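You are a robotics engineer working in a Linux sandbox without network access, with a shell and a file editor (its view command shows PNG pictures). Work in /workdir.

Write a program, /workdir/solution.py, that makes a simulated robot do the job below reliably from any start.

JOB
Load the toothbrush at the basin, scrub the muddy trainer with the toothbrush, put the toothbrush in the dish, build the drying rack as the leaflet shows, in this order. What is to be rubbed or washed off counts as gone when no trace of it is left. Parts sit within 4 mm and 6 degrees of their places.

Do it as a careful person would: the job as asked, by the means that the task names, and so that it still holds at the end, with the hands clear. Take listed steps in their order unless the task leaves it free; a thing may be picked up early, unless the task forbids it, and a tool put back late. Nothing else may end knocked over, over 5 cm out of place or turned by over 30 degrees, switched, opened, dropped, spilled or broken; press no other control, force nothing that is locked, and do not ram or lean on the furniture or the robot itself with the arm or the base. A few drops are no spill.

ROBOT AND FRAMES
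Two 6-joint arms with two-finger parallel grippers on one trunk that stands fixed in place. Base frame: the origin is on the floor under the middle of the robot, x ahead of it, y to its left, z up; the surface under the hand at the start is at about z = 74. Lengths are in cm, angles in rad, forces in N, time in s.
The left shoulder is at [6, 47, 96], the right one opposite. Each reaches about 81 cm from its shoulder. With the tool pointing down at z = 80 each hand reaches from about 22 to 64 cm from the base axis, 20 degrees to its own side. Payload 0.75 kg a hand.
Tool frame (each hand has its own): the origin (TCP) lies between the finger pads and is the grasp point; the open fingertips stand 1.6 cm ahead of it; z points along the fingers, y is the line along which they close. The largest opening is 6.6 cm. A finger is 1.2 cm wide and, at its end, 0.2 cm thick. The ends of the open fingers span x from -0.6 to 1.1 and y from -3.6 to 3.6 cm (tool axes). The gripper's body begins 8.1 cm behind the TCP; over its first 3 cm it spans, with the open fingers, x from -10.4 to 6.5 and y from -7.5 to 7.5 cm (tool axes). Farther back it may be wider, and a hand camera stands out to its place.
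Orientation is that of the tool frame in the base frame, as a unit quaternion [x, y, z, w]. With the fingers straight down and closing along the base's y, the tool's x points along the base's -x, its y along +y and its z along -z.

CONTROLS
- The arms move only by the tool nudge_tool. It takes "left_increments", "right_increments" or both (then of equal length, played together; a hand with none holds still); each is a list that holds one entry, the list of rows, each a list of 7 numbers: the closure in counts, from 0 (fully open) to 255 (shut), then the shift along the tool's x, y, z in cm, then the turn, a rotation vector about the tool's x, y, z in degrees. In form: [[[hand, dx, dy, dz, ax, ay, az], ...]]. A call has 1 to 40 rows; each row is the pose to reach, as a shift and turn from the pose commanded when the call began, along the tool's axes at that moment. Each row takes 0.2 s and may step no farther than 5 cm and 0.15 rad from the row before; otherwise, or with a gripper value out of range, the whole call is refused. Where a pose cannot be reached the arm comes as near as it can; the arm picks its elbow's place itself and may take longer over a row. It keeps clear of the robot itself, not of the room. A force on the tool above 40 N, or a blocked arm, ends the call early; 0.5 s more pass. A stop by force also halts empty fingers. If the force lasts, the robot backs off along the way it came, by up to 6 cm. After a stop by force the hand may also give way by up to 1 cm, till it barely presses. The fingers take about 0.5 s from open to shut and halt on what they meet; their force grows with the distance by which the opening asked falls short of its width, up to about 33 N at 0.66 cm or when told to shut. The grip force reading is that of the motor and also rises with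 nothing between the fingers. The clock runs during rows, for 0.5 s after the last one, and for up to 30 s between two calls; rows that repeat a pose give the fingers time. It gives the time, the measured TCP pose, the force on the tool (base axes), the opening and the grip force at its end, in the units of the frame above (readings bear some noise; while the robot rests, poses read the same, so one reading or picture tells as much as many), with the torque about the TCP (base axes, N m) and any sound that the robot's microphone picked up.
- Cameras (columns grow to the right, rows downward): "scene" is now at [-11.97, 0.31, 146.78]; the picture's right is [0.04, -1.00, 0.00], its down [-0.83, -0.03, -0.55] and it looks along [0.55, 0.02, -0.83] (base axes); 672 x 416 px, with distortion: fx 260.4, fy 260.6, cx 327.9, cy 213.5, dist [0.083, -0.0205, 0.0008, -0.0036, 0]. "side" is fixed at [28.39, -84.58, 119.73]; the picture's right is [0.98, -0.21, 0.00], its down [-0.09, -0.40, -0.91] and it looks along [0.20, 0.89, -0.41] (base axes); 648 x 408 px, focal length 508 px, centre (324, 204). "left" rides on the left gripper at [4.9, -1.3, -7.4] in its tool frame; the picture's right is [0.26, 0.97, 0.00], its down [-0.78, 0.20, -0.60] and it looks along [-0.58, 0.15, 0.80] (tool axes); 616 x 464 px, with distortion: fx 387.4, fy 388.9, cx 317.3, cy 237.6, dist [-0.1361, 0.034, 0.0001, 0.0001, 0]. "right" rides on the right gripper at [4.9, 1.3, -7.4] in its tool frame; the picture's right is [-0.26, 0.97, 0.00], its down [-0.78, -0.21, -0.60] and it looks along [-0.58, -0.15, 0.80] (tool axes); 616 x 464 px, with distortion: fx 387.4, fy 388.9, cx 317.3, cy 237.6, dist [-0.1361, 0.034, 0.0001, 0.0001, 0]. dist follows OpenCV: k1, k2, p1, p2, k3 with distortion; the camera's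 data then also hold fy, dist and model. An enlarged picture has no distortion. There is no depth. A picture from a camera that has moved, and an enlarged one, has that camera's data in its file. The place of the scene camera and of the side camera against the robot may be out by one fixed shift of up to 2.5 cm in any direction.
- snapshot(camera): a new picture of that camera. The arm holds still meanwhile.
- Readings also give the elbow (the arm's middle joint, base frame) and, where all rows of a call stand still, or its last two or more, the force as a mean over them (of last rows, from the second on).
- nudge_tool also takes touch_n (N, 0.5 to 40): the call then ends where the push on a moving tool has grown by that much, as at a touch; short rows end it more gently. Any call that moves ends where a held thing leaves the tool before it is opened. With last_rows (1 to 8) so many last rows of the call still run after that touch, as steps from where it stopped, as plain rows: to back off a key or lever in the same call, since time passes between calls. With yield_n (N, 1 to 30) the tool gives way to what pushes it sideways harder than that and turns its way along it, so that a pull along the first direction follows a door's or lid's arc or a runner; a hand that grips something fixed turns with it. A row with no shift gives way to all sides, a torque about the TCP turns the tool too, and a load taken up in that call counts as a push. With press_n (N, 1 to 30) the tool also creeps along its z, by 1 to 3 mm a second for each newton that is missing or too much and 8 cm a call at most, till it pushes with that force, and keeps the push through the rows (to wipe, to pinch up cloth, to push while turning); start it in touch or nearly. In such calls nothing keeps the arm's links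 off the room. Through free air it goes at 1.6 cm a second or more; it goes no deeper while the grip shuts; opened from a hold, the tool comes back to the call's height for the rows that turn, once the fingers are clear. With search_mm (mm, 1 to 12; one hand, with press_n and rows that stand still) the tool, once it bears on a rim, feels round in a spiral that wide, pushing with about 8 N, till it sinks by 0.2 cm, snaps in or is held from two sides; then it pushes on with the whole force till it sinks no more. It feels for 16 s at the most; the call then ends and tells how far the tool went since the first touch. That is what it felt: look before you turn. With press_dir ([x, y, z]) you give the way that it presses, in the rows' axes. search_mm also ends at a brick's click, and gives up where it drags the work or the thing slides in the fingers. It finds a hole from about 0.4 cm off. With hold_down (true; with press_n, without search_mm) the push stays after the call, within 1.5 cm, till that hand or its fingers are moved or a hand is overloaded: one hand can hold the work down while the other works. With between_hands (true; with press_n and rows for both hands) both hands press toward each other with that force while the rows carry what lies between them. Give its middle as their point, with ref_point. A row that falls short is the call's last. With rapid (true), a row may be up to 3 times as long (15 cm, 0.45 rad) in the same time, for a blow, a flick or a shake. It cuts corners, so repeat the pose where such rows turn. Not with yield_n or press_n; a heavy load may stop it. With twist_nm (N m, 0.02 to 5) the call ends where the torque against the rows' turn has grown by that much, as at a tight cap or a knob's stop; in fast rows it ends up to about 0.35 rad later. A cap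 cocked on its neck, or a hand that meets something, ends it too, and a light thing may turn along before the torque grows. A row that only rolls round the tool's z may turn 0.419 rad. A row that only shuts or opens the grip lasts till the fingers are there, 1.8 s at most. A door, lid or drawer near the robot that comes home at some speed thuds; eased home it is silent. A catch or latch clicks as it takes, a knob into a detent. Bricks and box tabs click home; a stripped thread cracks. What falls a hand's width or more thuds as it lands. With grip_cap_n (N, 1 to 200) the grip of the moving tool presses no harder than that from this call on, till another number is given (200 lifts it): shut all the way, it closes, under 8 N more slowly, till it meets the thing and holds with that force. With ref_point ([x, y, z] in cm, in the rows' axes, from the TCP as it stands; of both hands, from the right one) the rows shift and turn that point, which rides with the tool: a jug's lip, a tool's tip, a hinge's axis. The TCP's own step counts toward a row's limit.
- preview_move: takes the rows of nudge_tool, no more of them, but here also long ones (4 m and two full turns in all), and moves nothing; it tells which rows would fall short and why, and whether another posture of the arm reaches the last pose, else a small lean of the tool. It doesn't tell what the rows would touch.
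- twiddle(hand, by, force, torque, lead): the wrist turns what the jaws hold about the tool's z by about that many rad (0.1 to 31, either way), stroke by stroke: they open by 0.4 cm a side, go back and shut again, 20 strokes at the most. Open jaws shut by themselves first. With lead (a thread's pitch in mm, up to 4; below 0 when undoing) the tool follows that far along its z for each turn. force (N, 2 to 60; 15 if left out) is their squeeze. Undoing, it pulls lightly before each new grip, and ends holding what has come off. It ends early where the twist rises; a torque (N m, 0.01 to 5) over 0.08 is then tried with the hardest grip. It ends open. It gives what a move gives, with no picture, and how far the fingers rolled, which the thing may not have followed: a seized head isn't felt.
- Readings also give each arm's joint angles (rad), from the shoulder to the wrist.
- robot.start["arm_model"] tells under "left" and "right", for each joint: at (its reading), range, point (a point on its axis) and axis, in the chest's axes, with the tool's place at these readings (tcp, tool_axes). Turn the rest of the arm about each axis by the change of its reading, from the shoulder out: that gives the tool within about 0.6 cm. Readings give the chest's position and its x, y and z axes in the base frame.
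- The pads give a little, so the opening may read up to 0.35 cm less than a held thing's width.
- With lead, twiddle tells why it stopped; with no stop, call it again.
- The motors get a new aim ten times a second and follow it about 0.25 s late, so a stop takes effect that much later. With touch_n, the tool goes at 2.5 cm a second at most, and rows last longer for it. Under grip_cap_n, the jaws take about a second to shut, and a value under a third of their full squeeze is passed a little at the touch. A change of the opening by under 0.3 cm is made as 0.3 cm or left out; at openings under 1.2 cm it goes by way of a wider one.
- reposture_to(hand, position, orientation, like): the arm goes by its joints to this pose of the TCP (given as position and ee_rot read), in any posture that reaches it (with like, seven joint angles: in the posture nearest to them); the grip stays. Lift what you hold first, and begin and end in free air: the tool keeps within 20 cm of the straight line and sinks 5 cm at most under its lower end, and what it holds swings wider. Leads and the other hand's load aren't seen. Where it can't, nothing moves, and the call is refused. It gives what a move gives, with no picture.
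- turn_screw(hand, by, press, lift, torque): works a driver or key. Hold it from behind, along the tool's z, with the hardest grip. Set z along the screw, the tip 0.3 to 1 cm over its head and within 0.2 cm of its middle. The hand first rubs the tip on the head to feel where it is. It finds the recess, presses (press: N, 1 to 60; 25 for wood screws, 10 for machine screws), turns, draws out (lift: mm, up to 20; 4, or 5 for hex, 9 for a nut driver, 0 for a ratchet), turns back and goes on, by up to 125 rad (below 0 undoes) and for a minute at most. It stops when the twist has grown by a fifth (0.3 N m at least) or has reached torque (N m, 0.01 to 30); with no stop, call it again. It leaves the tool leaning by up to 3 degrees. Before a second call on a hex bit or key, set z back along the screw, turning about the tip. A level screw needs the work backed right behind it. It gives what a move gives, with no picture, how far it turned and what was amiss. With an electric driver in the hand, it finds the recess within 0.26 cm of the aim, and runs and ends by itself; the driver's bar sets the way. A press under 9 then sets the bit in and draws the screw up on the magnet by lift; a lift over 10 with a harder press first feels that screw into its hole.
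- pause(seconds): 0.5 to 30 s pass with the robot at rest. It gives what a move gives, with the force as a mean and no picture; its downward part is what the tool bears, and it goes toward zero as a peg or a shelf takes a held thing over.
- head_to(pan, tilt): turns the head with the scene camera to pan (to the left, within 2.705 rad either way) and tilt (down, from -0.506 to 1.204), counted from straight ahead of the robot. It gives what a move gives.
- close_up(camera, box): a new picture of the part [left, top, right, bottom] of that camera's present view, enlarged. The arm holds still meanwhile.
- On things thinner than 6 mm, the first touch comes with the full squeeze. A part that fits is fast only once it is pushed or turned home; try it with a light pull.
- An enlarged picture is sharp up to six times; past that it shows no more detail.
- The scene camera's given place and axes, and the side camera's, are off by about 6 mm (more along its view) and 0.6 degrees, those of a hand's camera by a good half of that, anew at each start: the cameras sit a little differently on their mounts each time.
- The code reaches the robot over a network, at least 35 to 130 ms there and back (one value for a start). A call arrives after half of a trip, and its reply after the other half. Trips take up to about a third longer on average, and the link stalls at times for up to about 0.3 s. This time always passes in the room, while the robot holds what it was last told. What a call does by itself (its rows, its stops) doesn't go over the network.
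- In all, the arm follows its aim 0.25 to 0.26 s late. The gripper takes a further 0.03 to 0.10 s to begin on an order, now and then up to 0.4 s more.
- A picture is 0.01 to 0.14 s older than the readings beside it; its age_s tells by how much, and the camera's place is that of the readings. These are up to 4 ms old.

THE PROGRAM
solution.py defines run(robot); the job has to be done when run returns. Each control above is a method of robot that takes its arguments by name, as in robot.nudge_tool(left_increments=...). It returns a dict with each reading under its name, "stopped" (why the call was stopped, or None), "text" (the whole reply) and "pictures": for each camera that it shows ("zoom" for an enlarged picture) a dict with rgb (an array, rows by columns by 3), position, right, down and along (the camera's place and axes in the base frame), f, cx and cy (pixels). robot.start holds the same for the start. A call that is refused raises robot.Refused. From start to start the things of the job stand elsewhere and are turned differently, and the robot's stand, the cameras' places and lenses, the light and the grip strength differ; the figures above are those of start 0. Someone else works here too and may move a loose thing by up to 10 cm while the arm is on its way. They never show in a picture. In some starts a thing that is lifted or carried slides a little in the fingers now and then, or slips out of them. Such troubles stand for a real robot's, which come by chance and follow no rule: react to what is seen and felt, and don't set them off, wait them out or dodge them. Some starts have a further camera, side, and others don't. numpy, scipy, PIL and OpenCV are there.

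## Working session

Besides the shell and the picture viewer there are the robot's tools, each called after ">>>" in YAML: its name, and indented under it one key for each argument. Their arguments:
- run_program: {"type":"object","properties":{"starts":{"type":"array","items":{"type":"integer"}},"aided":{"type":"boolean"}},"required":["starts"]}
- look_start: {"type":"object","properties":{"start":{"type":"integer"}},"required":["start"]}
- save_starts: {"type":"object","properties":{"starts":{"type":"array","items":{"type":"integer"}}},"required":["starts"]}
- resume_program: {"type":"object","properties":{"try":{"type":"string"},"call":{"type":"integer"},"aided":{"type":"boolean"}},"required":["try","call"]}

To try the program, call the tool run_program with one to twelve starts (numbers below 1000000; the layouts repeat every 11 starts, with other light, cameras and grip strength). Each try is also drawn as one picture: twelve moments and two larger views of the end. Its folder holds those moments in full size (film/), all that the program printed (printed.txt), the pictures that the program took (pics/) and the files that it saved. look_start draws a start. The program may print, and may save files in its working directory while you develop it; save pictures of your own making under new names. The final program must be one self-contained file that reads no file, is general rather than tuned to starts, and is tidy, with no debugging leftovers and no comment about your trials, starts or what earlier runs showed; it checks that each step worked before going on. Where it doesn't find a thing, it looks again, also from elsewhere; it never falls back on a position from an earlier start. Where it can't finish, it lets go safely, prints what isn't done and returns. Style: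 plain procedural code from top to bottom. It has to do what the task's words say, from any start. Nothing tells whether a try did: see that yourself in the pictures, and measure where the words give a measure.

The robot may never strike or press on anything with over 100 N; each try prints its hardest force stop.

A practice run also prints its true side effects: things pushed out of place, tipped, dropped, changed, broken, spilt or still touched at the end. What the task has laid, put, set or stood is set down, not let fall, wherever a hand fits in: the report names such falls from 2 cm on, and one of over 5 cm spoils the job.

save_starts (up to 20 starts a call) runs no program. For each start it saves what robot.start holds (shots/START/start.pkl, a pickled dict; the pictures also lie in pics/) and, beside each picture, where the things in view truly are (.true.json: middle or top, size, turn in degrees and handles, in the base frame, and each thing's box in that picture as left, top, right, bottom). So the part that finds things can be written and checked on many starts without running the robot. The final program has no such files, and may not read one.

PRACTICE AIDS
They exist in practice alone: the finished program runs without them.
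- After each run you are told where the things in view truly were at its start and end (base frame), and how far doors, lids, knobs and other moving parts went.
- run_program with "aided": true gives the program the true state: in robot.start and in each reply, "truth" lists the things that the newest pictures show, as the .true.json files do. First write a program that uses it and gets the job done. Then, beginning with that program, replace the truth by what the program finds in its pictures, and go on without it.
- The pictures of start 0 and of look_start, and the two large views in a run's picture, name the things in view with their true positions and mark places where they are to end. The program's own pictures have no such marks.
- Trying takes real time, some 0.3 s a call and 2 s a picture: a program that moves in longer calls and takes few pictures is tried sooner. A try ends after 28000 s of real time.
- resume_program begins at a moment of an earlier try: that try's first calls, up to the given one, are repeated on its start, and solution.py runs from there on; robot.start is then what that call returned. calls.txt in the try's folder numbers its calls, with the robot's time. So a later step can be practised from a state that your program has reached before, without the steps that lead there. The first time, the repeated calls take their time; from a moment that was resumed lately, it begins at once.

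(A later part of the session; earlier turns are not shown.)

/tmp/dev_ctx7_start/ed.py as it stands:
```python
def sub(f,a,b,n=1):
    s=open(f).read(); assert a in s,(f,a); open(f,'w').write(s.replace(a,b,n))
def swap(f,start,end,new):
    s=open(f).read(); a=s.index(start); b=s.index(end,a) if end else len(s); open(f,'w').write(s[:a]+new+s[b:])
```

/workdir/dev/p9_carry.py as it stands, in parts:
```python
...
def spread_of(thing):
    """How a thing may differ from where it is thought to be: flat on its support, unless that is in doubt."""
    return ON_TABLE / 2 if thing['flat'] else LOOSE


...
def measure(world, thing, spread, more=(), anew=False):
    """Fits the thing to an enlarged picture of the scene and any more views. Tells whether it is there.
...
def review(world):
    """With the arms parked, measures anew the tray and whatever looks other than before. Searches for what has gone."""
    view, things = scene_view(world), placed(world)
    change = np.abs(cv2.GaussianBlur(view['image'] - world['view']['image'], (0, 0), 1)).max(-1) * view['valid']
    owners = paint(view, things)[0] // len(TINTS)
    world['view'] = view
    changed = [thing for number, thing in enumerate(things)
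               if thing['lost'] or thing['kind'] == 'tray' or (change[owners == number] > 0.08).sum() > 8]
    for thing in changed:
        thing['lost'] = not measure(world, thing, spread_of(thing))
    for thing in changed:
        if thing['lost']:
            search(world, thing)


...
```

```bash
cd /workdir/dev; python3 - <<'E'
from ed import *
sub('p9_carry.py', """    for thing in changed:
        thing['lost'] = not measure(world, thing, spread_of(thing))
""", """    for thing in sorted(changed, key=lambda thing: not thing['lost']):
        thing['lost'] = not measure(world, thing, spread_of(thing))
""")
E
cat p1_geom.py p2_shapes.py p3_see.py
```

```text
import contextlib
import itertools

import cv2
import numpy as np
from scipy import ndimage
from scipy.spatial import ConvexHull, cKDTree
from scipy.spatial.transform import Rotation

TABLE, WATER = 74.0, 3.0
DECK_X, DECK_Z = 17.7, 83.5
DEG = np.pi / 180
SIDE = {'left': -1.0, 'right': 1.0}


class Mishap(Exception):
    """One try at a step has failed."""


# ---------------------------------------------------------------- geometry

def turn(vector):
    return cv2.Rodrigues(np.array(vector, float))[0]


def turn_of(R):
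    return Rotation.from_matrix(R).as_rotvec()


def rx(a):
    c, s = np.cos(a), np.sin(a)
    return np.array([[1, 0, 0], [0, c, -s], [0, s, c]])


def ry(a):
    c, s = np.cos(a), np.sin(a)
    return np.array([[c, 0, s], [0, 1, 0], [-s, 0, c]])


def rz(a):
    c, s = np.cos(a), np.sin(a)
    return np.array([[c, -s, 0], [s, c, 0], [0, 0, 1]])


def pose(place=(0, 0, 0), R=np.eye(3)):
    T = np.eye(4)
    T[:3, :3], T[:3, 3] = R, place
    return T


def inverse(T):
    return pose(-T[:3, :3].T @ T[:3, 3], T[:3, :3].T)


def apply(T, points):
    return np.asarray(points, float) @ T[:3, :3].T + T[:3, 3]


def moved(T, step):
    """T shifted, and turned about its own origin, in base axes."""
    return pose(T[:3, 3] + step[:3], turn(step[3:]) @ T[:3, :3] if len(step) > 3 else T[:3, :3])


def gap(T, goal):
    """The step for which moved(T, step) is the goal."""
    return np.r_[goal[:3, 3] - T[:3, 3], turn_of(goal[:3, :3] @ T[:3, :3].T)]


def raised(T, height):
    return moved(T, [0, 0, height])


def length(v):
    return float(np.linalg.norm(v))


def aim(yaw, pitch=0.0, lean=0.0):
    """Fingers down, then pitched ahead and leant to the left of the heading yaw; degrees."""
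    return rz(yaw * DEG) @ ry(-pitch * DEG) @ rx(lean * DEG) @ np.diag([-1.0, 1.0, -1.0])


# ---------------------------------------------------------------- the arm's joints

UPPER_ARM = np.array([5.955, 0.0, 30.0])
FOREARM, WRIST_TO_TCP = 30.0, 19.99
TOOL_AXES = np.array([[0, 0, 1.0], [0, 1, 0], [-1, 0, 0]])


def shoulder(hand):
    return np.array([6.0, -47.0 * SIDE[hand], 96.0])


def chain(hand, q):
    """The tool's pose, and each joint's place and axis, at the six joint angles q."""
    s = SIDE[hand]
    waist = rz(s * q[0])
    elbow = shoulder(hand) + waist @ ry(q[1]) @ UPPER_ARM
    fore = waist @ ry(q[1] + q[2] - np.pi / 2)
    wrist = elbow + fore[:, 0] * FOREARM
    rolled = fore @ rx(s * q[3])
    end = rolled @ ry(q[4]) @ rx(s * q[5])
    places = np.array([shoulder(hand), shoulder(hand), elbow, wrist, wrist, wrist])
    axes = np.array([s * waist[:, 2], waist[:, 1], waist[:, 1], s * fore[:, 0], rolled[:, 1], s * end[:, 0]])
    return pose(wrist + end[:, 0] * WRIST_TO_TCP, end @ TOOL_AXES), places, axes


def jacobian(hand, q):
    T, places, axes = chain(hand, q)
    return np.c_[np.cross(axes, T[:3, 3] - places), axes].T


def stretch(hand, T):
    """The distance from the shoulder to the wrist at this pose of the tool."""
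    return length(T[:3, 3] - T[:3, 2] * WRIST_TO_TCP - shoulder(hand))


def joints_for(hand, T):
    s, upper = SIDE[hand], length(UPPER_ARM)
    w = T[:3, 3] - T[:3, 2] * WRIST_TO_TCP - shoulder(hand)
    d = min(length(w), upper + FOREARM - 1e-6)
    bend = np.arctan2(UPPER_ARM[0], UPPER_ARM[2])
    waist = np.arctan2(w[1], w[0])
    lift = (np.pi / 2 - np.arctan2(w[2], np.hypot(w[0], w[1])) - bend
            - np.arccos(np.clip((upper ** 2 + d ** 2 - FOREARM ** 2) / (2 * upper * d), -1, 1)))
    elbow = np.pi + bend - np.arccos(np.clip((upper ** 2 + FOREARM ** 2 - d ** 2) / (2 * upper * FOREARM), -1, 1))
    M = (rz(waist) @ ry(lift + elbow - np.pi / 2)).T @ T[:3, :3] @ TOOL_AXES.T
    return np.array([s * waist, lift, elbow, s * np.arctan2(M[1, 0], -M[2, 0]),
                     np.arccos(np.clip(M[0, 0], -1, 1)), s * np.arctan2(M[0, 1], M[0, 2])])


# ---------------------------------------------------------------- the things' shapes

# A shape is a list of convex pieces (layer, tint, corner points), in cm in the thing's own frame.
# Higher layers are drawn over lower ones; a fraction of a layer counts as being a little nearer.
# A tint's row holds the colour mix that falls at its border and the least fall that counts.
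TEAL, WOOD, CLOTH, RED, YELLOW, GREEN, SOLE, LIT, BLACK, GREY, PLAIN, HIDING = range(12)
MASKING = (BLACK, HIDING)
UNTRACED = (GREY, PLAIN, HIDING)
TINTS = np.array([[-1, 1, 0, .015], [1, 0, -1, .02], [-1, 0, .4, .02], [1, -.5, -.5, .03], [.5, .5, -1, .03],
                  [0, 1, -1, .015], [0, 0, -1, .025], [.33, .33, .33, .008], [-.33, -.33, -.33, .025],
                  [0, 0, 0, 1], [0, 0, 0, 1], [0, 0, 0, 1]])

# The left trainer's upper, heel to toe: x, then seven y and seven z of each cross-section.
UPPER = np.array([
    [-12.61, -0.77, -0.88, 0.36, -0.05, -0.53, 1.07, 0.72, 3.22, 4.12, 5.4, 6.01, 5.55, 4.08, 3.2],
    [-12.04, -2.04, -1.96, -0.46, 0.05, 0.5, 2.12, 1.98, 3.16, 5.32, 8.26, 9.13, 8.35, 5.07, 3.1],
    [-11, -3.03, -2.99, -1.46, 0.04, 1.55, 3.02, 3.03, 3.13, 5.39, 8.87, 9.37, 8.79, 5.01, 3.13],
    [-9.5, -3.53, -3.56, -2.24, -0.01, 2.3, 3.57, 3.58, 3.11, 5.12, 8.28, 8.59, 8.18, 4.73, 3.14],
    [-7.5, -3.56, -3.61, -2.66, 0.03, 2.72, 3.61, 3.66, 3.1, 4.94, 7.81, 7.91, 7.66, 4.75, 3.1],
    [-5, -3.38, -3.47, -2.79, 0.09, 2.79, 3.56, 3.61, 2.89, 4.83, 7.91, 7.67, 7.89, 4.94, 2.89],
    [-2.5, -3.35, -3.43, -2.46, 0.19, 2.18, 3.57, 3.68, 2.65, 5.09, 8.37, 8.3, 8.87, 5.18, 2.68],
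    [-0.5, -3.56, -3.59, -2.16, 0.25, 2.1, 3.83, 3.85, 2.51, 5.1, 7.83, 8.32, 8.26, 4.91, 2.46],
    [2, -4.29, -4.19, -2.44, 0.22, 2.71, 4.29, 4.44, 2.31, 4.51, 6.52, 7.35, 6.29, 4.36, 2.22],
    [4.5, -4.54, -4.23, -2.65, 0.12, 3.48, 4.27, 4.49, 2.14, 3.84, 5.3, 6.07, 4.76, 3.56, 2.1],
    [7, -4.15, -3.85, -2.7, -0.05, 3.19, 3.71, 3.98, 2.12, 3.31, 4.45, 5, 3.72, 3.09, 2.12],
    [9, -3.73, -3.36, -2.48, -0.2, 2.57, 3.04, 3.36, 2.2, 3.1, 3.97, 4.33, 3.48, 2.96, 2.22],
    [10.6, -3.06, -2.72, -1.98, -0.31, 1.71, 2.24, 2.55, 2.52, 3.07, 3.66, 3.86, 3.51, 3.07, 2.52],
    [11.95, -1.91, -1.73, -1.27, -0.38, 0.55, 0.95, 1.31, 2.77, 2.99, 3.29, 3.45, 3.24, 3.02, 2.75],
    [12.33, -0.72, -0.96, -0.64, -0.43, -0.48, -0.24, 0.05, 2.95, 2.88, 2.78, 2.8, 2.74, 2.81, 2.91]])
# The left insole, heel to toe: x, inner edge, outer edge.
INSOLE = np.array([
    [-11.05, -10.7, -10, -9, -7.5, -5, -2.5, -0.5, 1.5, 3.5, 5.5, 7, 8.5, 10, 11.2, 12.8, 13.21],
    [-0.15, -1.27, -1.94, -2.35, -2.49, -2.45, -2.4, -2.53, -3.08, -3.66, -3.96, -3.94, -3.77, -3.45, -3.01, -1.83, -1],
    [0.12, 1.25, 1.99, 2.45, 2.61, 2.68, 2.84, 3.12, 3.49, 3.83, 3.92, 3.71, 3.38, 2.89, 2.32, 0.79, -0.24]]).T
# The toothbrush, tail to head, bristles down: x, half width, z of the middle, half height.
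HANDLE = np.array([[-9.15, -8.7, -7.5, -4, -1, 1.5, 4, 5.5, 6.5, 7.8, 8.8, 9.15],
                   [0.2, 0.64, 0.63, 0.55, 0.63, 0.36, 0.23, 0.38, 0.67, 0.63, 0.53, 0.22],
                   [0.5, 0.36, 0.38, 0.35, 0.32, 0.44, 0.48, 0.49, 0.48, 0.49, 0.45, 0.55],
                   [0.1, 0.5, 0.41, 0.43, 0.45, 0.32, 0.29, 0.31, 0.33, 0.29, 0.4, 0.09]]).T


def box(xs, ys, zs):
    return np.array([[x, y, z] for x in xs for y in ys for z in zs], float)


def ring(radius, count=16):
    a = np.arange(count) * 2 * np.pi / count
    return radius * np.c_[np.cos(a), np.sin(a)]


def rounded(half_x, half_y, radius, z):
    return np.array([[sx * (half_x - radius + radius * np.cos(a)), sy * (half_y - radius + radius * np.sin(a)), z]
                     for sx in (-1, 1) for sy in (-1, 1) for a in np.linspace(0, np.pi / 2, 4)])


def loft(sections, tint, layer=0):
    return [(layer, tint, np.r_[a, b]) for a, b in zip(sections, sections[1:])]


def tray_shape():
    shape = [(-4, GREY, np.r_[rounded(14.7, 14.7, 1.4, 0), rounded(15, 15, 1.6, 1.6)]),
             (-2, GREY, box((-12.5, 12.5), (-.2, .2), (.3, 1.6))), (-1, LIT, box((-12.46, 12.46), (-.19, .19), [1.92]))]
    shape += [(-3, LIT, box((x - .27, x + .27), (-11.15, 11.15), [.82])) for x in range(-12, 13, 2)]
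    for place in box((-6, 6), (-13.2, 13.2), [0]):
        shape.append((0.05, GREY, box((-1.1, 1.1), (-.95, .95), (.3, 2.8)) + place))
        for k in (-1, 1):
            shape += [(0, LIT, box((-1.03, 1.03), (k * .63, k * .94), [2.76]) + place),
                      (0, LIT, box((k * .73, k * 1.03), (-.94, .94), [2.76]) + place)]
    return shape


def frame_shape():
    shape, ys = [(0, TEAL, box((-5.5, 5.5), (-.42, .42), (z - .65, z + .65))) for z in (5.16, 12.16)], (-.52, .52)
    for x in (-6, 6):
        pieces = [box((-.66, .66), ys, zs) for zs in ((2.4, 7), (6.9, 14.3))] + [
            np.r_[box((-.4, .4), ys, [0]), box((-.66, .66), ys, (.3, 2.45))], box((-1.26, 1.26), ys, (14.21, 15.13))]
        pieces += [np.r_[box((k * .69, k * 1.26), ys, (15, 15.94)), box((k * .92, k * 1.26), ys, [16.39])]
                   for k in (-1, 1)]
        shape += [(0, TEAL, piece + (x, 0, 0)) for piece in pieces]
    return shape


def rail_shape():
    rod = loft([np.insert(ring(.58, 24), 1, y, 1) for y in np.linspace(-14, 14, 5)], WOOD)
    return rod + [(0, TEAL, box((-.82, .82), (k * 14.06, k * 15.1), (-.82, .82))) for k in (-1, 1)]


def insole_shape(side, ball=0.0, toe=0.0):
    """The insole, sloping down from its ball and from its toe on. A hanging forefoot is too limp to go by."""
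    sections = [box([x], (side * a, side * b), [.4 - ball * max(x - 1.5, 0) - toe * max(x - 7, 0)]) for x, a, b in INSOLE]
    return loft(sections[:9], SOLE, 0.5) + loft(sections[8:], HIDING if ball else SOLE, 0.5)


def trainer_shape(side):
    upper = [np.c_[np.full(7, row[0]), side * row[1:8], row[8:]] for row in UPPER]
    sole = [np.r_[box([row[0] * 1.03], [side * (row[1] - .35)], (0, row[8])),
                  box([row[0] * 1.03], [side * (row[7] + .35)], (0, row[14]))] for row in UPPER]
    return loft(upper, CLOTH) + loft(sole, PLAIN, -0.9) + [(0, PLAIN, box((-12.4, -11), (-.6, .6), (9, 10.6)))]


def brush_shape():
    handle = loft([np.c_[np.full(12, x), ring(1, 12) * (w, h) + (0, z)] for x, w, z, h in HANDLE], GREEN, 0.2)
    return handle + [(0.1, PLAIN, box((6.3, 8.8), (-.5, .5), (-.75, .2)))]


def brush_rest_shape():
    return [(-2, TEAL, box((-6.5, 6.5), (-1.5, 1.5), (0, .3)))] + [
        (-1, TEAL, box((x - .35, x + .35), (-1.3, 1.3), (.3, 2.1))) for x in (-5.9, 5.9)]


def insole_rest_shape():
    return [(-2, WOOD, box((-8.5, 8.5), (-.6, .6), (0, 1.2)))] + [
        (-1, WOOD, box((x - .6, x + .6), (-10, 10), (0, 1.6))) for x in (-8.35, 1.5, 8.35)]


def basin_shape():
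    rings = [np.c_[ring(r, 48), np.full(48, z)] for r, z in ((4.75, 0), (5.95, 1.3), (6.88, 3.3), (7.47, 6.01))]
    return [(0, RED, np.concatenate(rings))]


def dish_shape():
    return [(-1, YELLOW, np.r_[rounded(11.25, 4.02, 1.33, 1.44), rounded(11.03, 3.72, 1.33, 0)])]


def finger_shape(width, tint):
    shape = []
    for k in (-1, 1):
        y = k * (width / 2 + np.array([0, .17, .69, 3.17, 2.79, .8, 2.8]))
        shape.append((1, tint, np.r_[box((-.22, .78), y[:2], [1.6]), box([-2.73], y[2:4], [-5.5]),
                                     box([2.23], y[[2, 4]], [-5.5])]))
        root = np.r_[ring(.66) + (2.47, -5.61), [[2.9, -7], [0, -7]]]
        shape.append((2, HIDING, np.concatenate([np.insert(root, 1, v, 1) for v in y[5:]])))
    return shape


def hand_shape():
    """The gripper behind its fingers: slide, finger roots, motor, bracket and camera."""
    return [(2, HIDING, piece) for piece in (
        box((-3.2, 3.2), (-7.5, 7.5), (-10.8, -8.1)), box((-2.8, 2.8), (-6.5, 6.5), (-8.1, -5.5)),
        box((-3.8, 3.8), (-3.5, 3.5), (-23.5, -10.8)), box((-11, 0), (-2.5, 2.5), (-15, -9)),
        box((3, 6.6), (-2.4, 2.4), (-9.8, -6.8)))]


# ---------------------------------------------------------------- fitting shapes to pictures

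def camera_pose(picture):
    u, _, vt = np.linalg.svd(np.array([picture['right'], picture['down'], picture['along']], float).T)
    return pose(picture['position'], u @ vt)


def white_of(rgb):
    """The colour of the bright, nearly colourless parts of a picture: mostly the table."""
    pixels = cv2.blur(rgb, (5, 5))[::4, ::4].reshape(-1, 3).astype(float) + 1
    pixels = pixels[pixels.min(1) > np.percentile(pixels.min(1), 80)]
    return np.median(pixels, axis=0)


def make_view(picture, body, mount, white=None):
    """A picture freed of distortion and colour cast; its camera lies at body['T'] @ mount."""
    rgb = picture['rgb']
    f, centre = np.array([picture['f'], picture.get('fy', picture['f'])]), np.array([picture['cx'], picture['cy']])
    image = rgb.astype(np.float32) / np.float32(white_of(rgb) if white is None else white)
    valid = np.ones(rgb.shape[:2], np.uint8)
    if 'dist' in picture:
        K = np.array([[f[0], 0, centre[0]], [0, f[1], centre[1]], [0, 0, 1]])
        margin = 24 if picture['dist'][0] < 0 else 0
        centre = centre + margin
        wide = np.array([[f[0], 0, centre[0]], [0, f[1], centre[1]], [0, 0, 1]])
        size = (rgb.shape[1] + 2 * margin, rgb.shape[0] + 2 * margin)
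        maps = cv2.initUndistortRectifyMap(K, np.array(picture['dist'], float), None, wide, size, cv2.CV_32FC1)
        image = cv2.remap(image, *maps, cv2.INTER_LINEAR, borderMode=cv2.BORDER_REPLICATE)
        valid = cv2.remap(valid, *maps, cv2.INTER_NEAREST)
    valid = cv2.erode(valid, np.ones((7, 7), np.uint8), borderValue=0) > 0
    return dict(image=cv2.GaussianBlur(image, (0, 0), 0.8), valid=valid, f=f, centre=centre, body=body, mount=mount)


def eye(view):
    return view['body']['T'] @ view['mount']


def project(view, points):
    local = apply(inverse(eye(view)), points)
    return local[..., :2] / np.maximum(local[..., 2:], 1e-3) * view['f'] + view['centre']


def rays(view, pixels):
    flat = (np.reshape(pixels, (-1, 2)) - view['centre']) / view['f']
    return np.c_[flat, np.ones(len(flat))] @ eye(view)[:3, :3].T


def on_level(view, pixels, z):
    origin, way = eye(view)[:3, 3], rays(view, pixels)
    return origin + way * ((z - origin[2]) / np.minimum(way[:, 2:], -1e-3))


def sample(image, pixels, outside=0):
    pixels = np.float32(pixels)
    index = np.rint(pixels).astype(int)
    inside = (index >= 0).all(-1) & (index[..., 0] < image.shape[1]) & (index[..., 1] < image.shape[0])
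    index[~inside] = 0
    return np.where(inside, image[index[..., 1], index[..., 0]], outside)


def paint(view, things):
    """Draws the things far to near. Gives each pixel's thing and tint, and the outlines of the convex pieces."""
    height, width = view['valid'].shape
    to_camera = inverse(eye(view))
    pieces = []
    for number, thing in enumerate(things):
        T = to_camera @ thing['T']
        for layer, tint, own in thing['shape']:
            local = apply(T, own)
            near = local[:, 2] < 1.0
            if near.all():
                continue
            if near.any():
                a, b = np.repeat(local[~near], near.sum(), 0), np.tile(local[near], ((~near).sum(), 1))
                local = np.r_[local[~near], a + (b - a) * (a[:, 2:] - 1.0) / (a[:, 2:] - b[:, 2:])]
            pixels = local[:, :2] / local[:, 2:] * view['f'] + view['centre']
            if (pixels.max(0) < 0).any() or (pixels.min(0) > (width, height)).any():
                continue
            hull = cv2.convexHull(np.float32(pixels), returnPoints=False)[:, 0]
            pieces.append((int(layer), 8 * layer - length(local.mean(0)), number, tint, pixels[hull], local[hull]))
    pieces.sort(key=lambda piece: piece[:2])
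    labels = np.full((height, width), -1, np.int32)
    for _, _, number, tint, pixels, _ in pieces:
        cv2.fillConvexPoly(labels, np.int32(np.rint(pixels * 16)), number * len(TINTS) + tint, shift=4)
    return labels, [piece[2:] for piece in pieces]


def outline(view, things, spacing=6.0):
    """Points along the visible borders of the things. Near ones have a stride of more than a pixel."""
    labels, pieces = paint(view, things)
    pieces = [piece for piece in pieces if piece[1] not in UNTRACED]
    if not pieces:
        return None
    number, tint = (np.concatenate([np.full(len(piece[2]), piece[k]) for piece in pieces]) for k in (0, 1))
    a, A = (np.concatenate([piece[k] for piece in pieces]) for k in (2, 3))
    b, B = (np.concatenate([np.roll(piece[k], -1, 0) for piece in pieces]) for k in (2, 3))
    size = np.linalg.norm(b - a, axis=1) + 1e-9
    count = np.clip(np.ceil(size / spacing), 1, 600).astype(int)
    edge = np.repeat(np.arange(len(a)), count)
    s = ((np.arange(len(edge)) - np.repeat(np.cumsum(count) - count, count) + 0.5) / count[edge])[:, None]
    pixel = a[edge] + (b - a)[edge] * s
    normal = ((b - a) / size[:, None])[edge] @ np.array([[0, -1.0], [1, 0]])
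    t = s * A[edge, 2:] / (s * A[edge, 2:] + (1 - s) * B[edge, 2:])
    place = apply(eye(view), A[edge] + (B - A)[edge] * t)
    number, tint = number[edge], tint[edge]
    keep = sample(view['valid'], pixel, False) & (sample(labels, pixel - normal, -1) == number * len(TINTS) + tint)
    for reach in (2.0, 3.5):
        beyond = sample(labels, pixel + reach * normal, -1)
        keep &= (beyond < 0) | ((beyond % len(TINTS) != tint) & ~np.isin(beyond % len(TINTS), MASKING))
    depth = (A[edge] + (B - A)[edge] * t)[:, 2]
    keep &= (tint != CLOTH) | (depth > 13)
    mix = np.where((tint == GREEN) & (beyond >= 0) & (beyond % len(TINTS) == YELLOW), TEAL, tint)
    own = np.empty_like(place)
    for k, thing in enumerate(things):
        own[number == k] = apply(inverse(thing['T']), place[number == k])
    points = dict(number=number, tint=tint, mix=mix, own=own, pixel=pixel, normal=normal,
                  weight=np.minimum(size / count, spacing)[edge],
                  stride=np.maximum(view['f'][0] / depth / 18, 1))
    return {key: value[keep] for key, value in points.items()} if keep.any() else None


def find_borders(view, points, span):
    """How many strides along each normal the picture has the border of that tint, and whether it has one."""
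    steps = np.arange(-span - 1.0, span + 1.01, 0.5)
    where = np.float32(points['pixel'][:, None] + np.outer(points['stride'], steps)[..., None] * points['normal'][:, None])
    colours = cv2.remap(view['image'], where[..., 0], where[..., 1], cv2.INTER_LINEAR, borderMode=cv2.BORDER_REPLICATE)
    profile = np.einsum('nsc,nc->ns', colours, TINTS[points['mix'], :3])
    fall = (profile[:, :-2] - profile[:, 2:]) / TINTS[points['mix'], 3:]
    steps = steps[1:-1]
    peak = (fall[:, 1:-1] >= fall[:, :-2]) & (fall[:, 1:-1] > fall[:, 2:]) & (fall[:, 1:-1] > 1)
    merit = peak * np.minimum(fall[:, 1:-1], 6) * np.exp(-0.5 * (steps[1:-1] / (0.7 * span)) ** 2)
    best, rows = merit.argmax(1) + 1, np.arange(len(fall))
    before, top, after = fall[rows, best - 1], fall[rows, best], fall[rows, best + 1]
    shift = 0.25 * (before - after) / np.minimum(before - 2 * top + after, -1e-6)
    return steps[best] + np.clip(shift, -0.5, 0.5), merit.max(1) > 0


def fit(views, things, free, spans=(12, 8, 5, 3, 3), only=None):
    """Moves the free bodies, each given with the spread or covariance of its pose, till the outlines fit the pictures.

    Gives, for each thing, the length of outline in view (pixels) and the share of it that fits, and the covariance.
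    """
    bodies = [body for body, _ in free]
    start = [body['T'].copy() for body in bodies]
    prior = np.zeros((6 * len(free),) * 2)
    for k, (_, spread) in enumerate(free):
        cover = np.diag(spread ** 2) if spread.ndim == 1 else spread
        prior[6 * k:6 * k + 6, 6 * k:6 * k + 6] = np.linalg.inv(cover + 1e-10 * np.eye(6))
    slot = {id(body): 6 * k for k, body in enumerate(bodies)}
    used = np.array([only is None or any(thing is one for one in only) for thing in things])
    normal_matrix = prior
    for span in spans:
        seen, good, terms = np.zeros((len(things), len(TINTS))), np.zeros((len(things), len(TINTS))), []
        for view in views:
            points = outline(view, things)
            if points is None:
                continue
            offset, found = find_borders(view, points, span)
            np.add.at(seen, (points['number'], points['tint']), points['weight'])
            np.add.at(good, (points['number'], points['tint']), points['weight'] * (found & (np.abs(offset) < 1.8)))
            found &= used[points['number']]
            points = {key: value[found] for key, value in points.items()}
            terms.append((view, points, points['pixel'] + (offset[found] * points['stride'])[:, None] * points['normal']))
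        for _ in range(3 if free else 0):
            normal_matrix = prior
            pull = prior @ np.concatenate([gap(body['T'], T) for body, T in zip(bodies, start)])
            for view, points, target in terms:
                miss, rows, depth = border_terms(view, things, points, target, slot)
                noise = np.hypot(0.6, np.where(points['tint'] == CLOTH, 0.08, 0.02) * view['f'][0] / depth)
                doubtful = miss / np.maximum(0.3 * span * points['stride'], noise)
                trust = points['weight'] / 40 / noise ** 2 / (1 + doubtful ** 2) ** (1 if span > 9 else 2)
                normal_matrix = normal_matrix + (rows.T * trust) @ rows
                pull = pull + rows.T @ (trust * miss)
            step = np.linalg.solve(normal_matrix, pull)
            for k, body in enumerate(bodies):
                body['T'] = moved(body['T'], step[6 * k:6 * k + 6])
    share = np.minimum(good.sum(1) / (seen.sum(1) + 1), ((good + 20) / (seen + 20)).min(1) + 0.15)
    return dict(seen=seen.sum(1), share=share, cover=np.linalg.inv(normal_matrix) if free else None)


def border_terms(view, things, points, target, slot):
    """Each border point's miss in pixels, and how the bodies' steps change it."""
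    poses = np.array([thing['T'] for thing in things])[points['number']]
    place = np.einsum('nij,nj->ni', poses[:, :3, :3], points['own']) + poses[:, :3, 3]
    camera = eye(view)
    local = apply(inverse(camera), place)
    flat, depth = local[:, :2] / local[:, 2:], local[:, 2]
    miss = ((target - flat * view['f'] - view['centre']) * points['normal']).sum(1)
    scaled = points['normal'] * view['f'] / depth[:, None]
    way = np.c_[scaled, -(scaled * flat).sum(1)] @ camera[:3, :3].T
    rows = np.zeros((len(place), 6 * len(slot)))
    for k, thing in enumerate(things):
        if id(thing) in slot:
            mine, at = points['number'] == k, slot[id(thing)]
            rows[mine, at:at + 6] += np.c_[way[mine], np.cross(place[mine] - thing['T'][:3, 3], way[mine])]
    if id(view['body']) in slot:
        at = slot[id(view['body'])]
        rows[:, at:at + 6] -= np.c_[way, np.cross(place - view['body']['T'][:3, 3], way)]
    return miss, rows, depth
```

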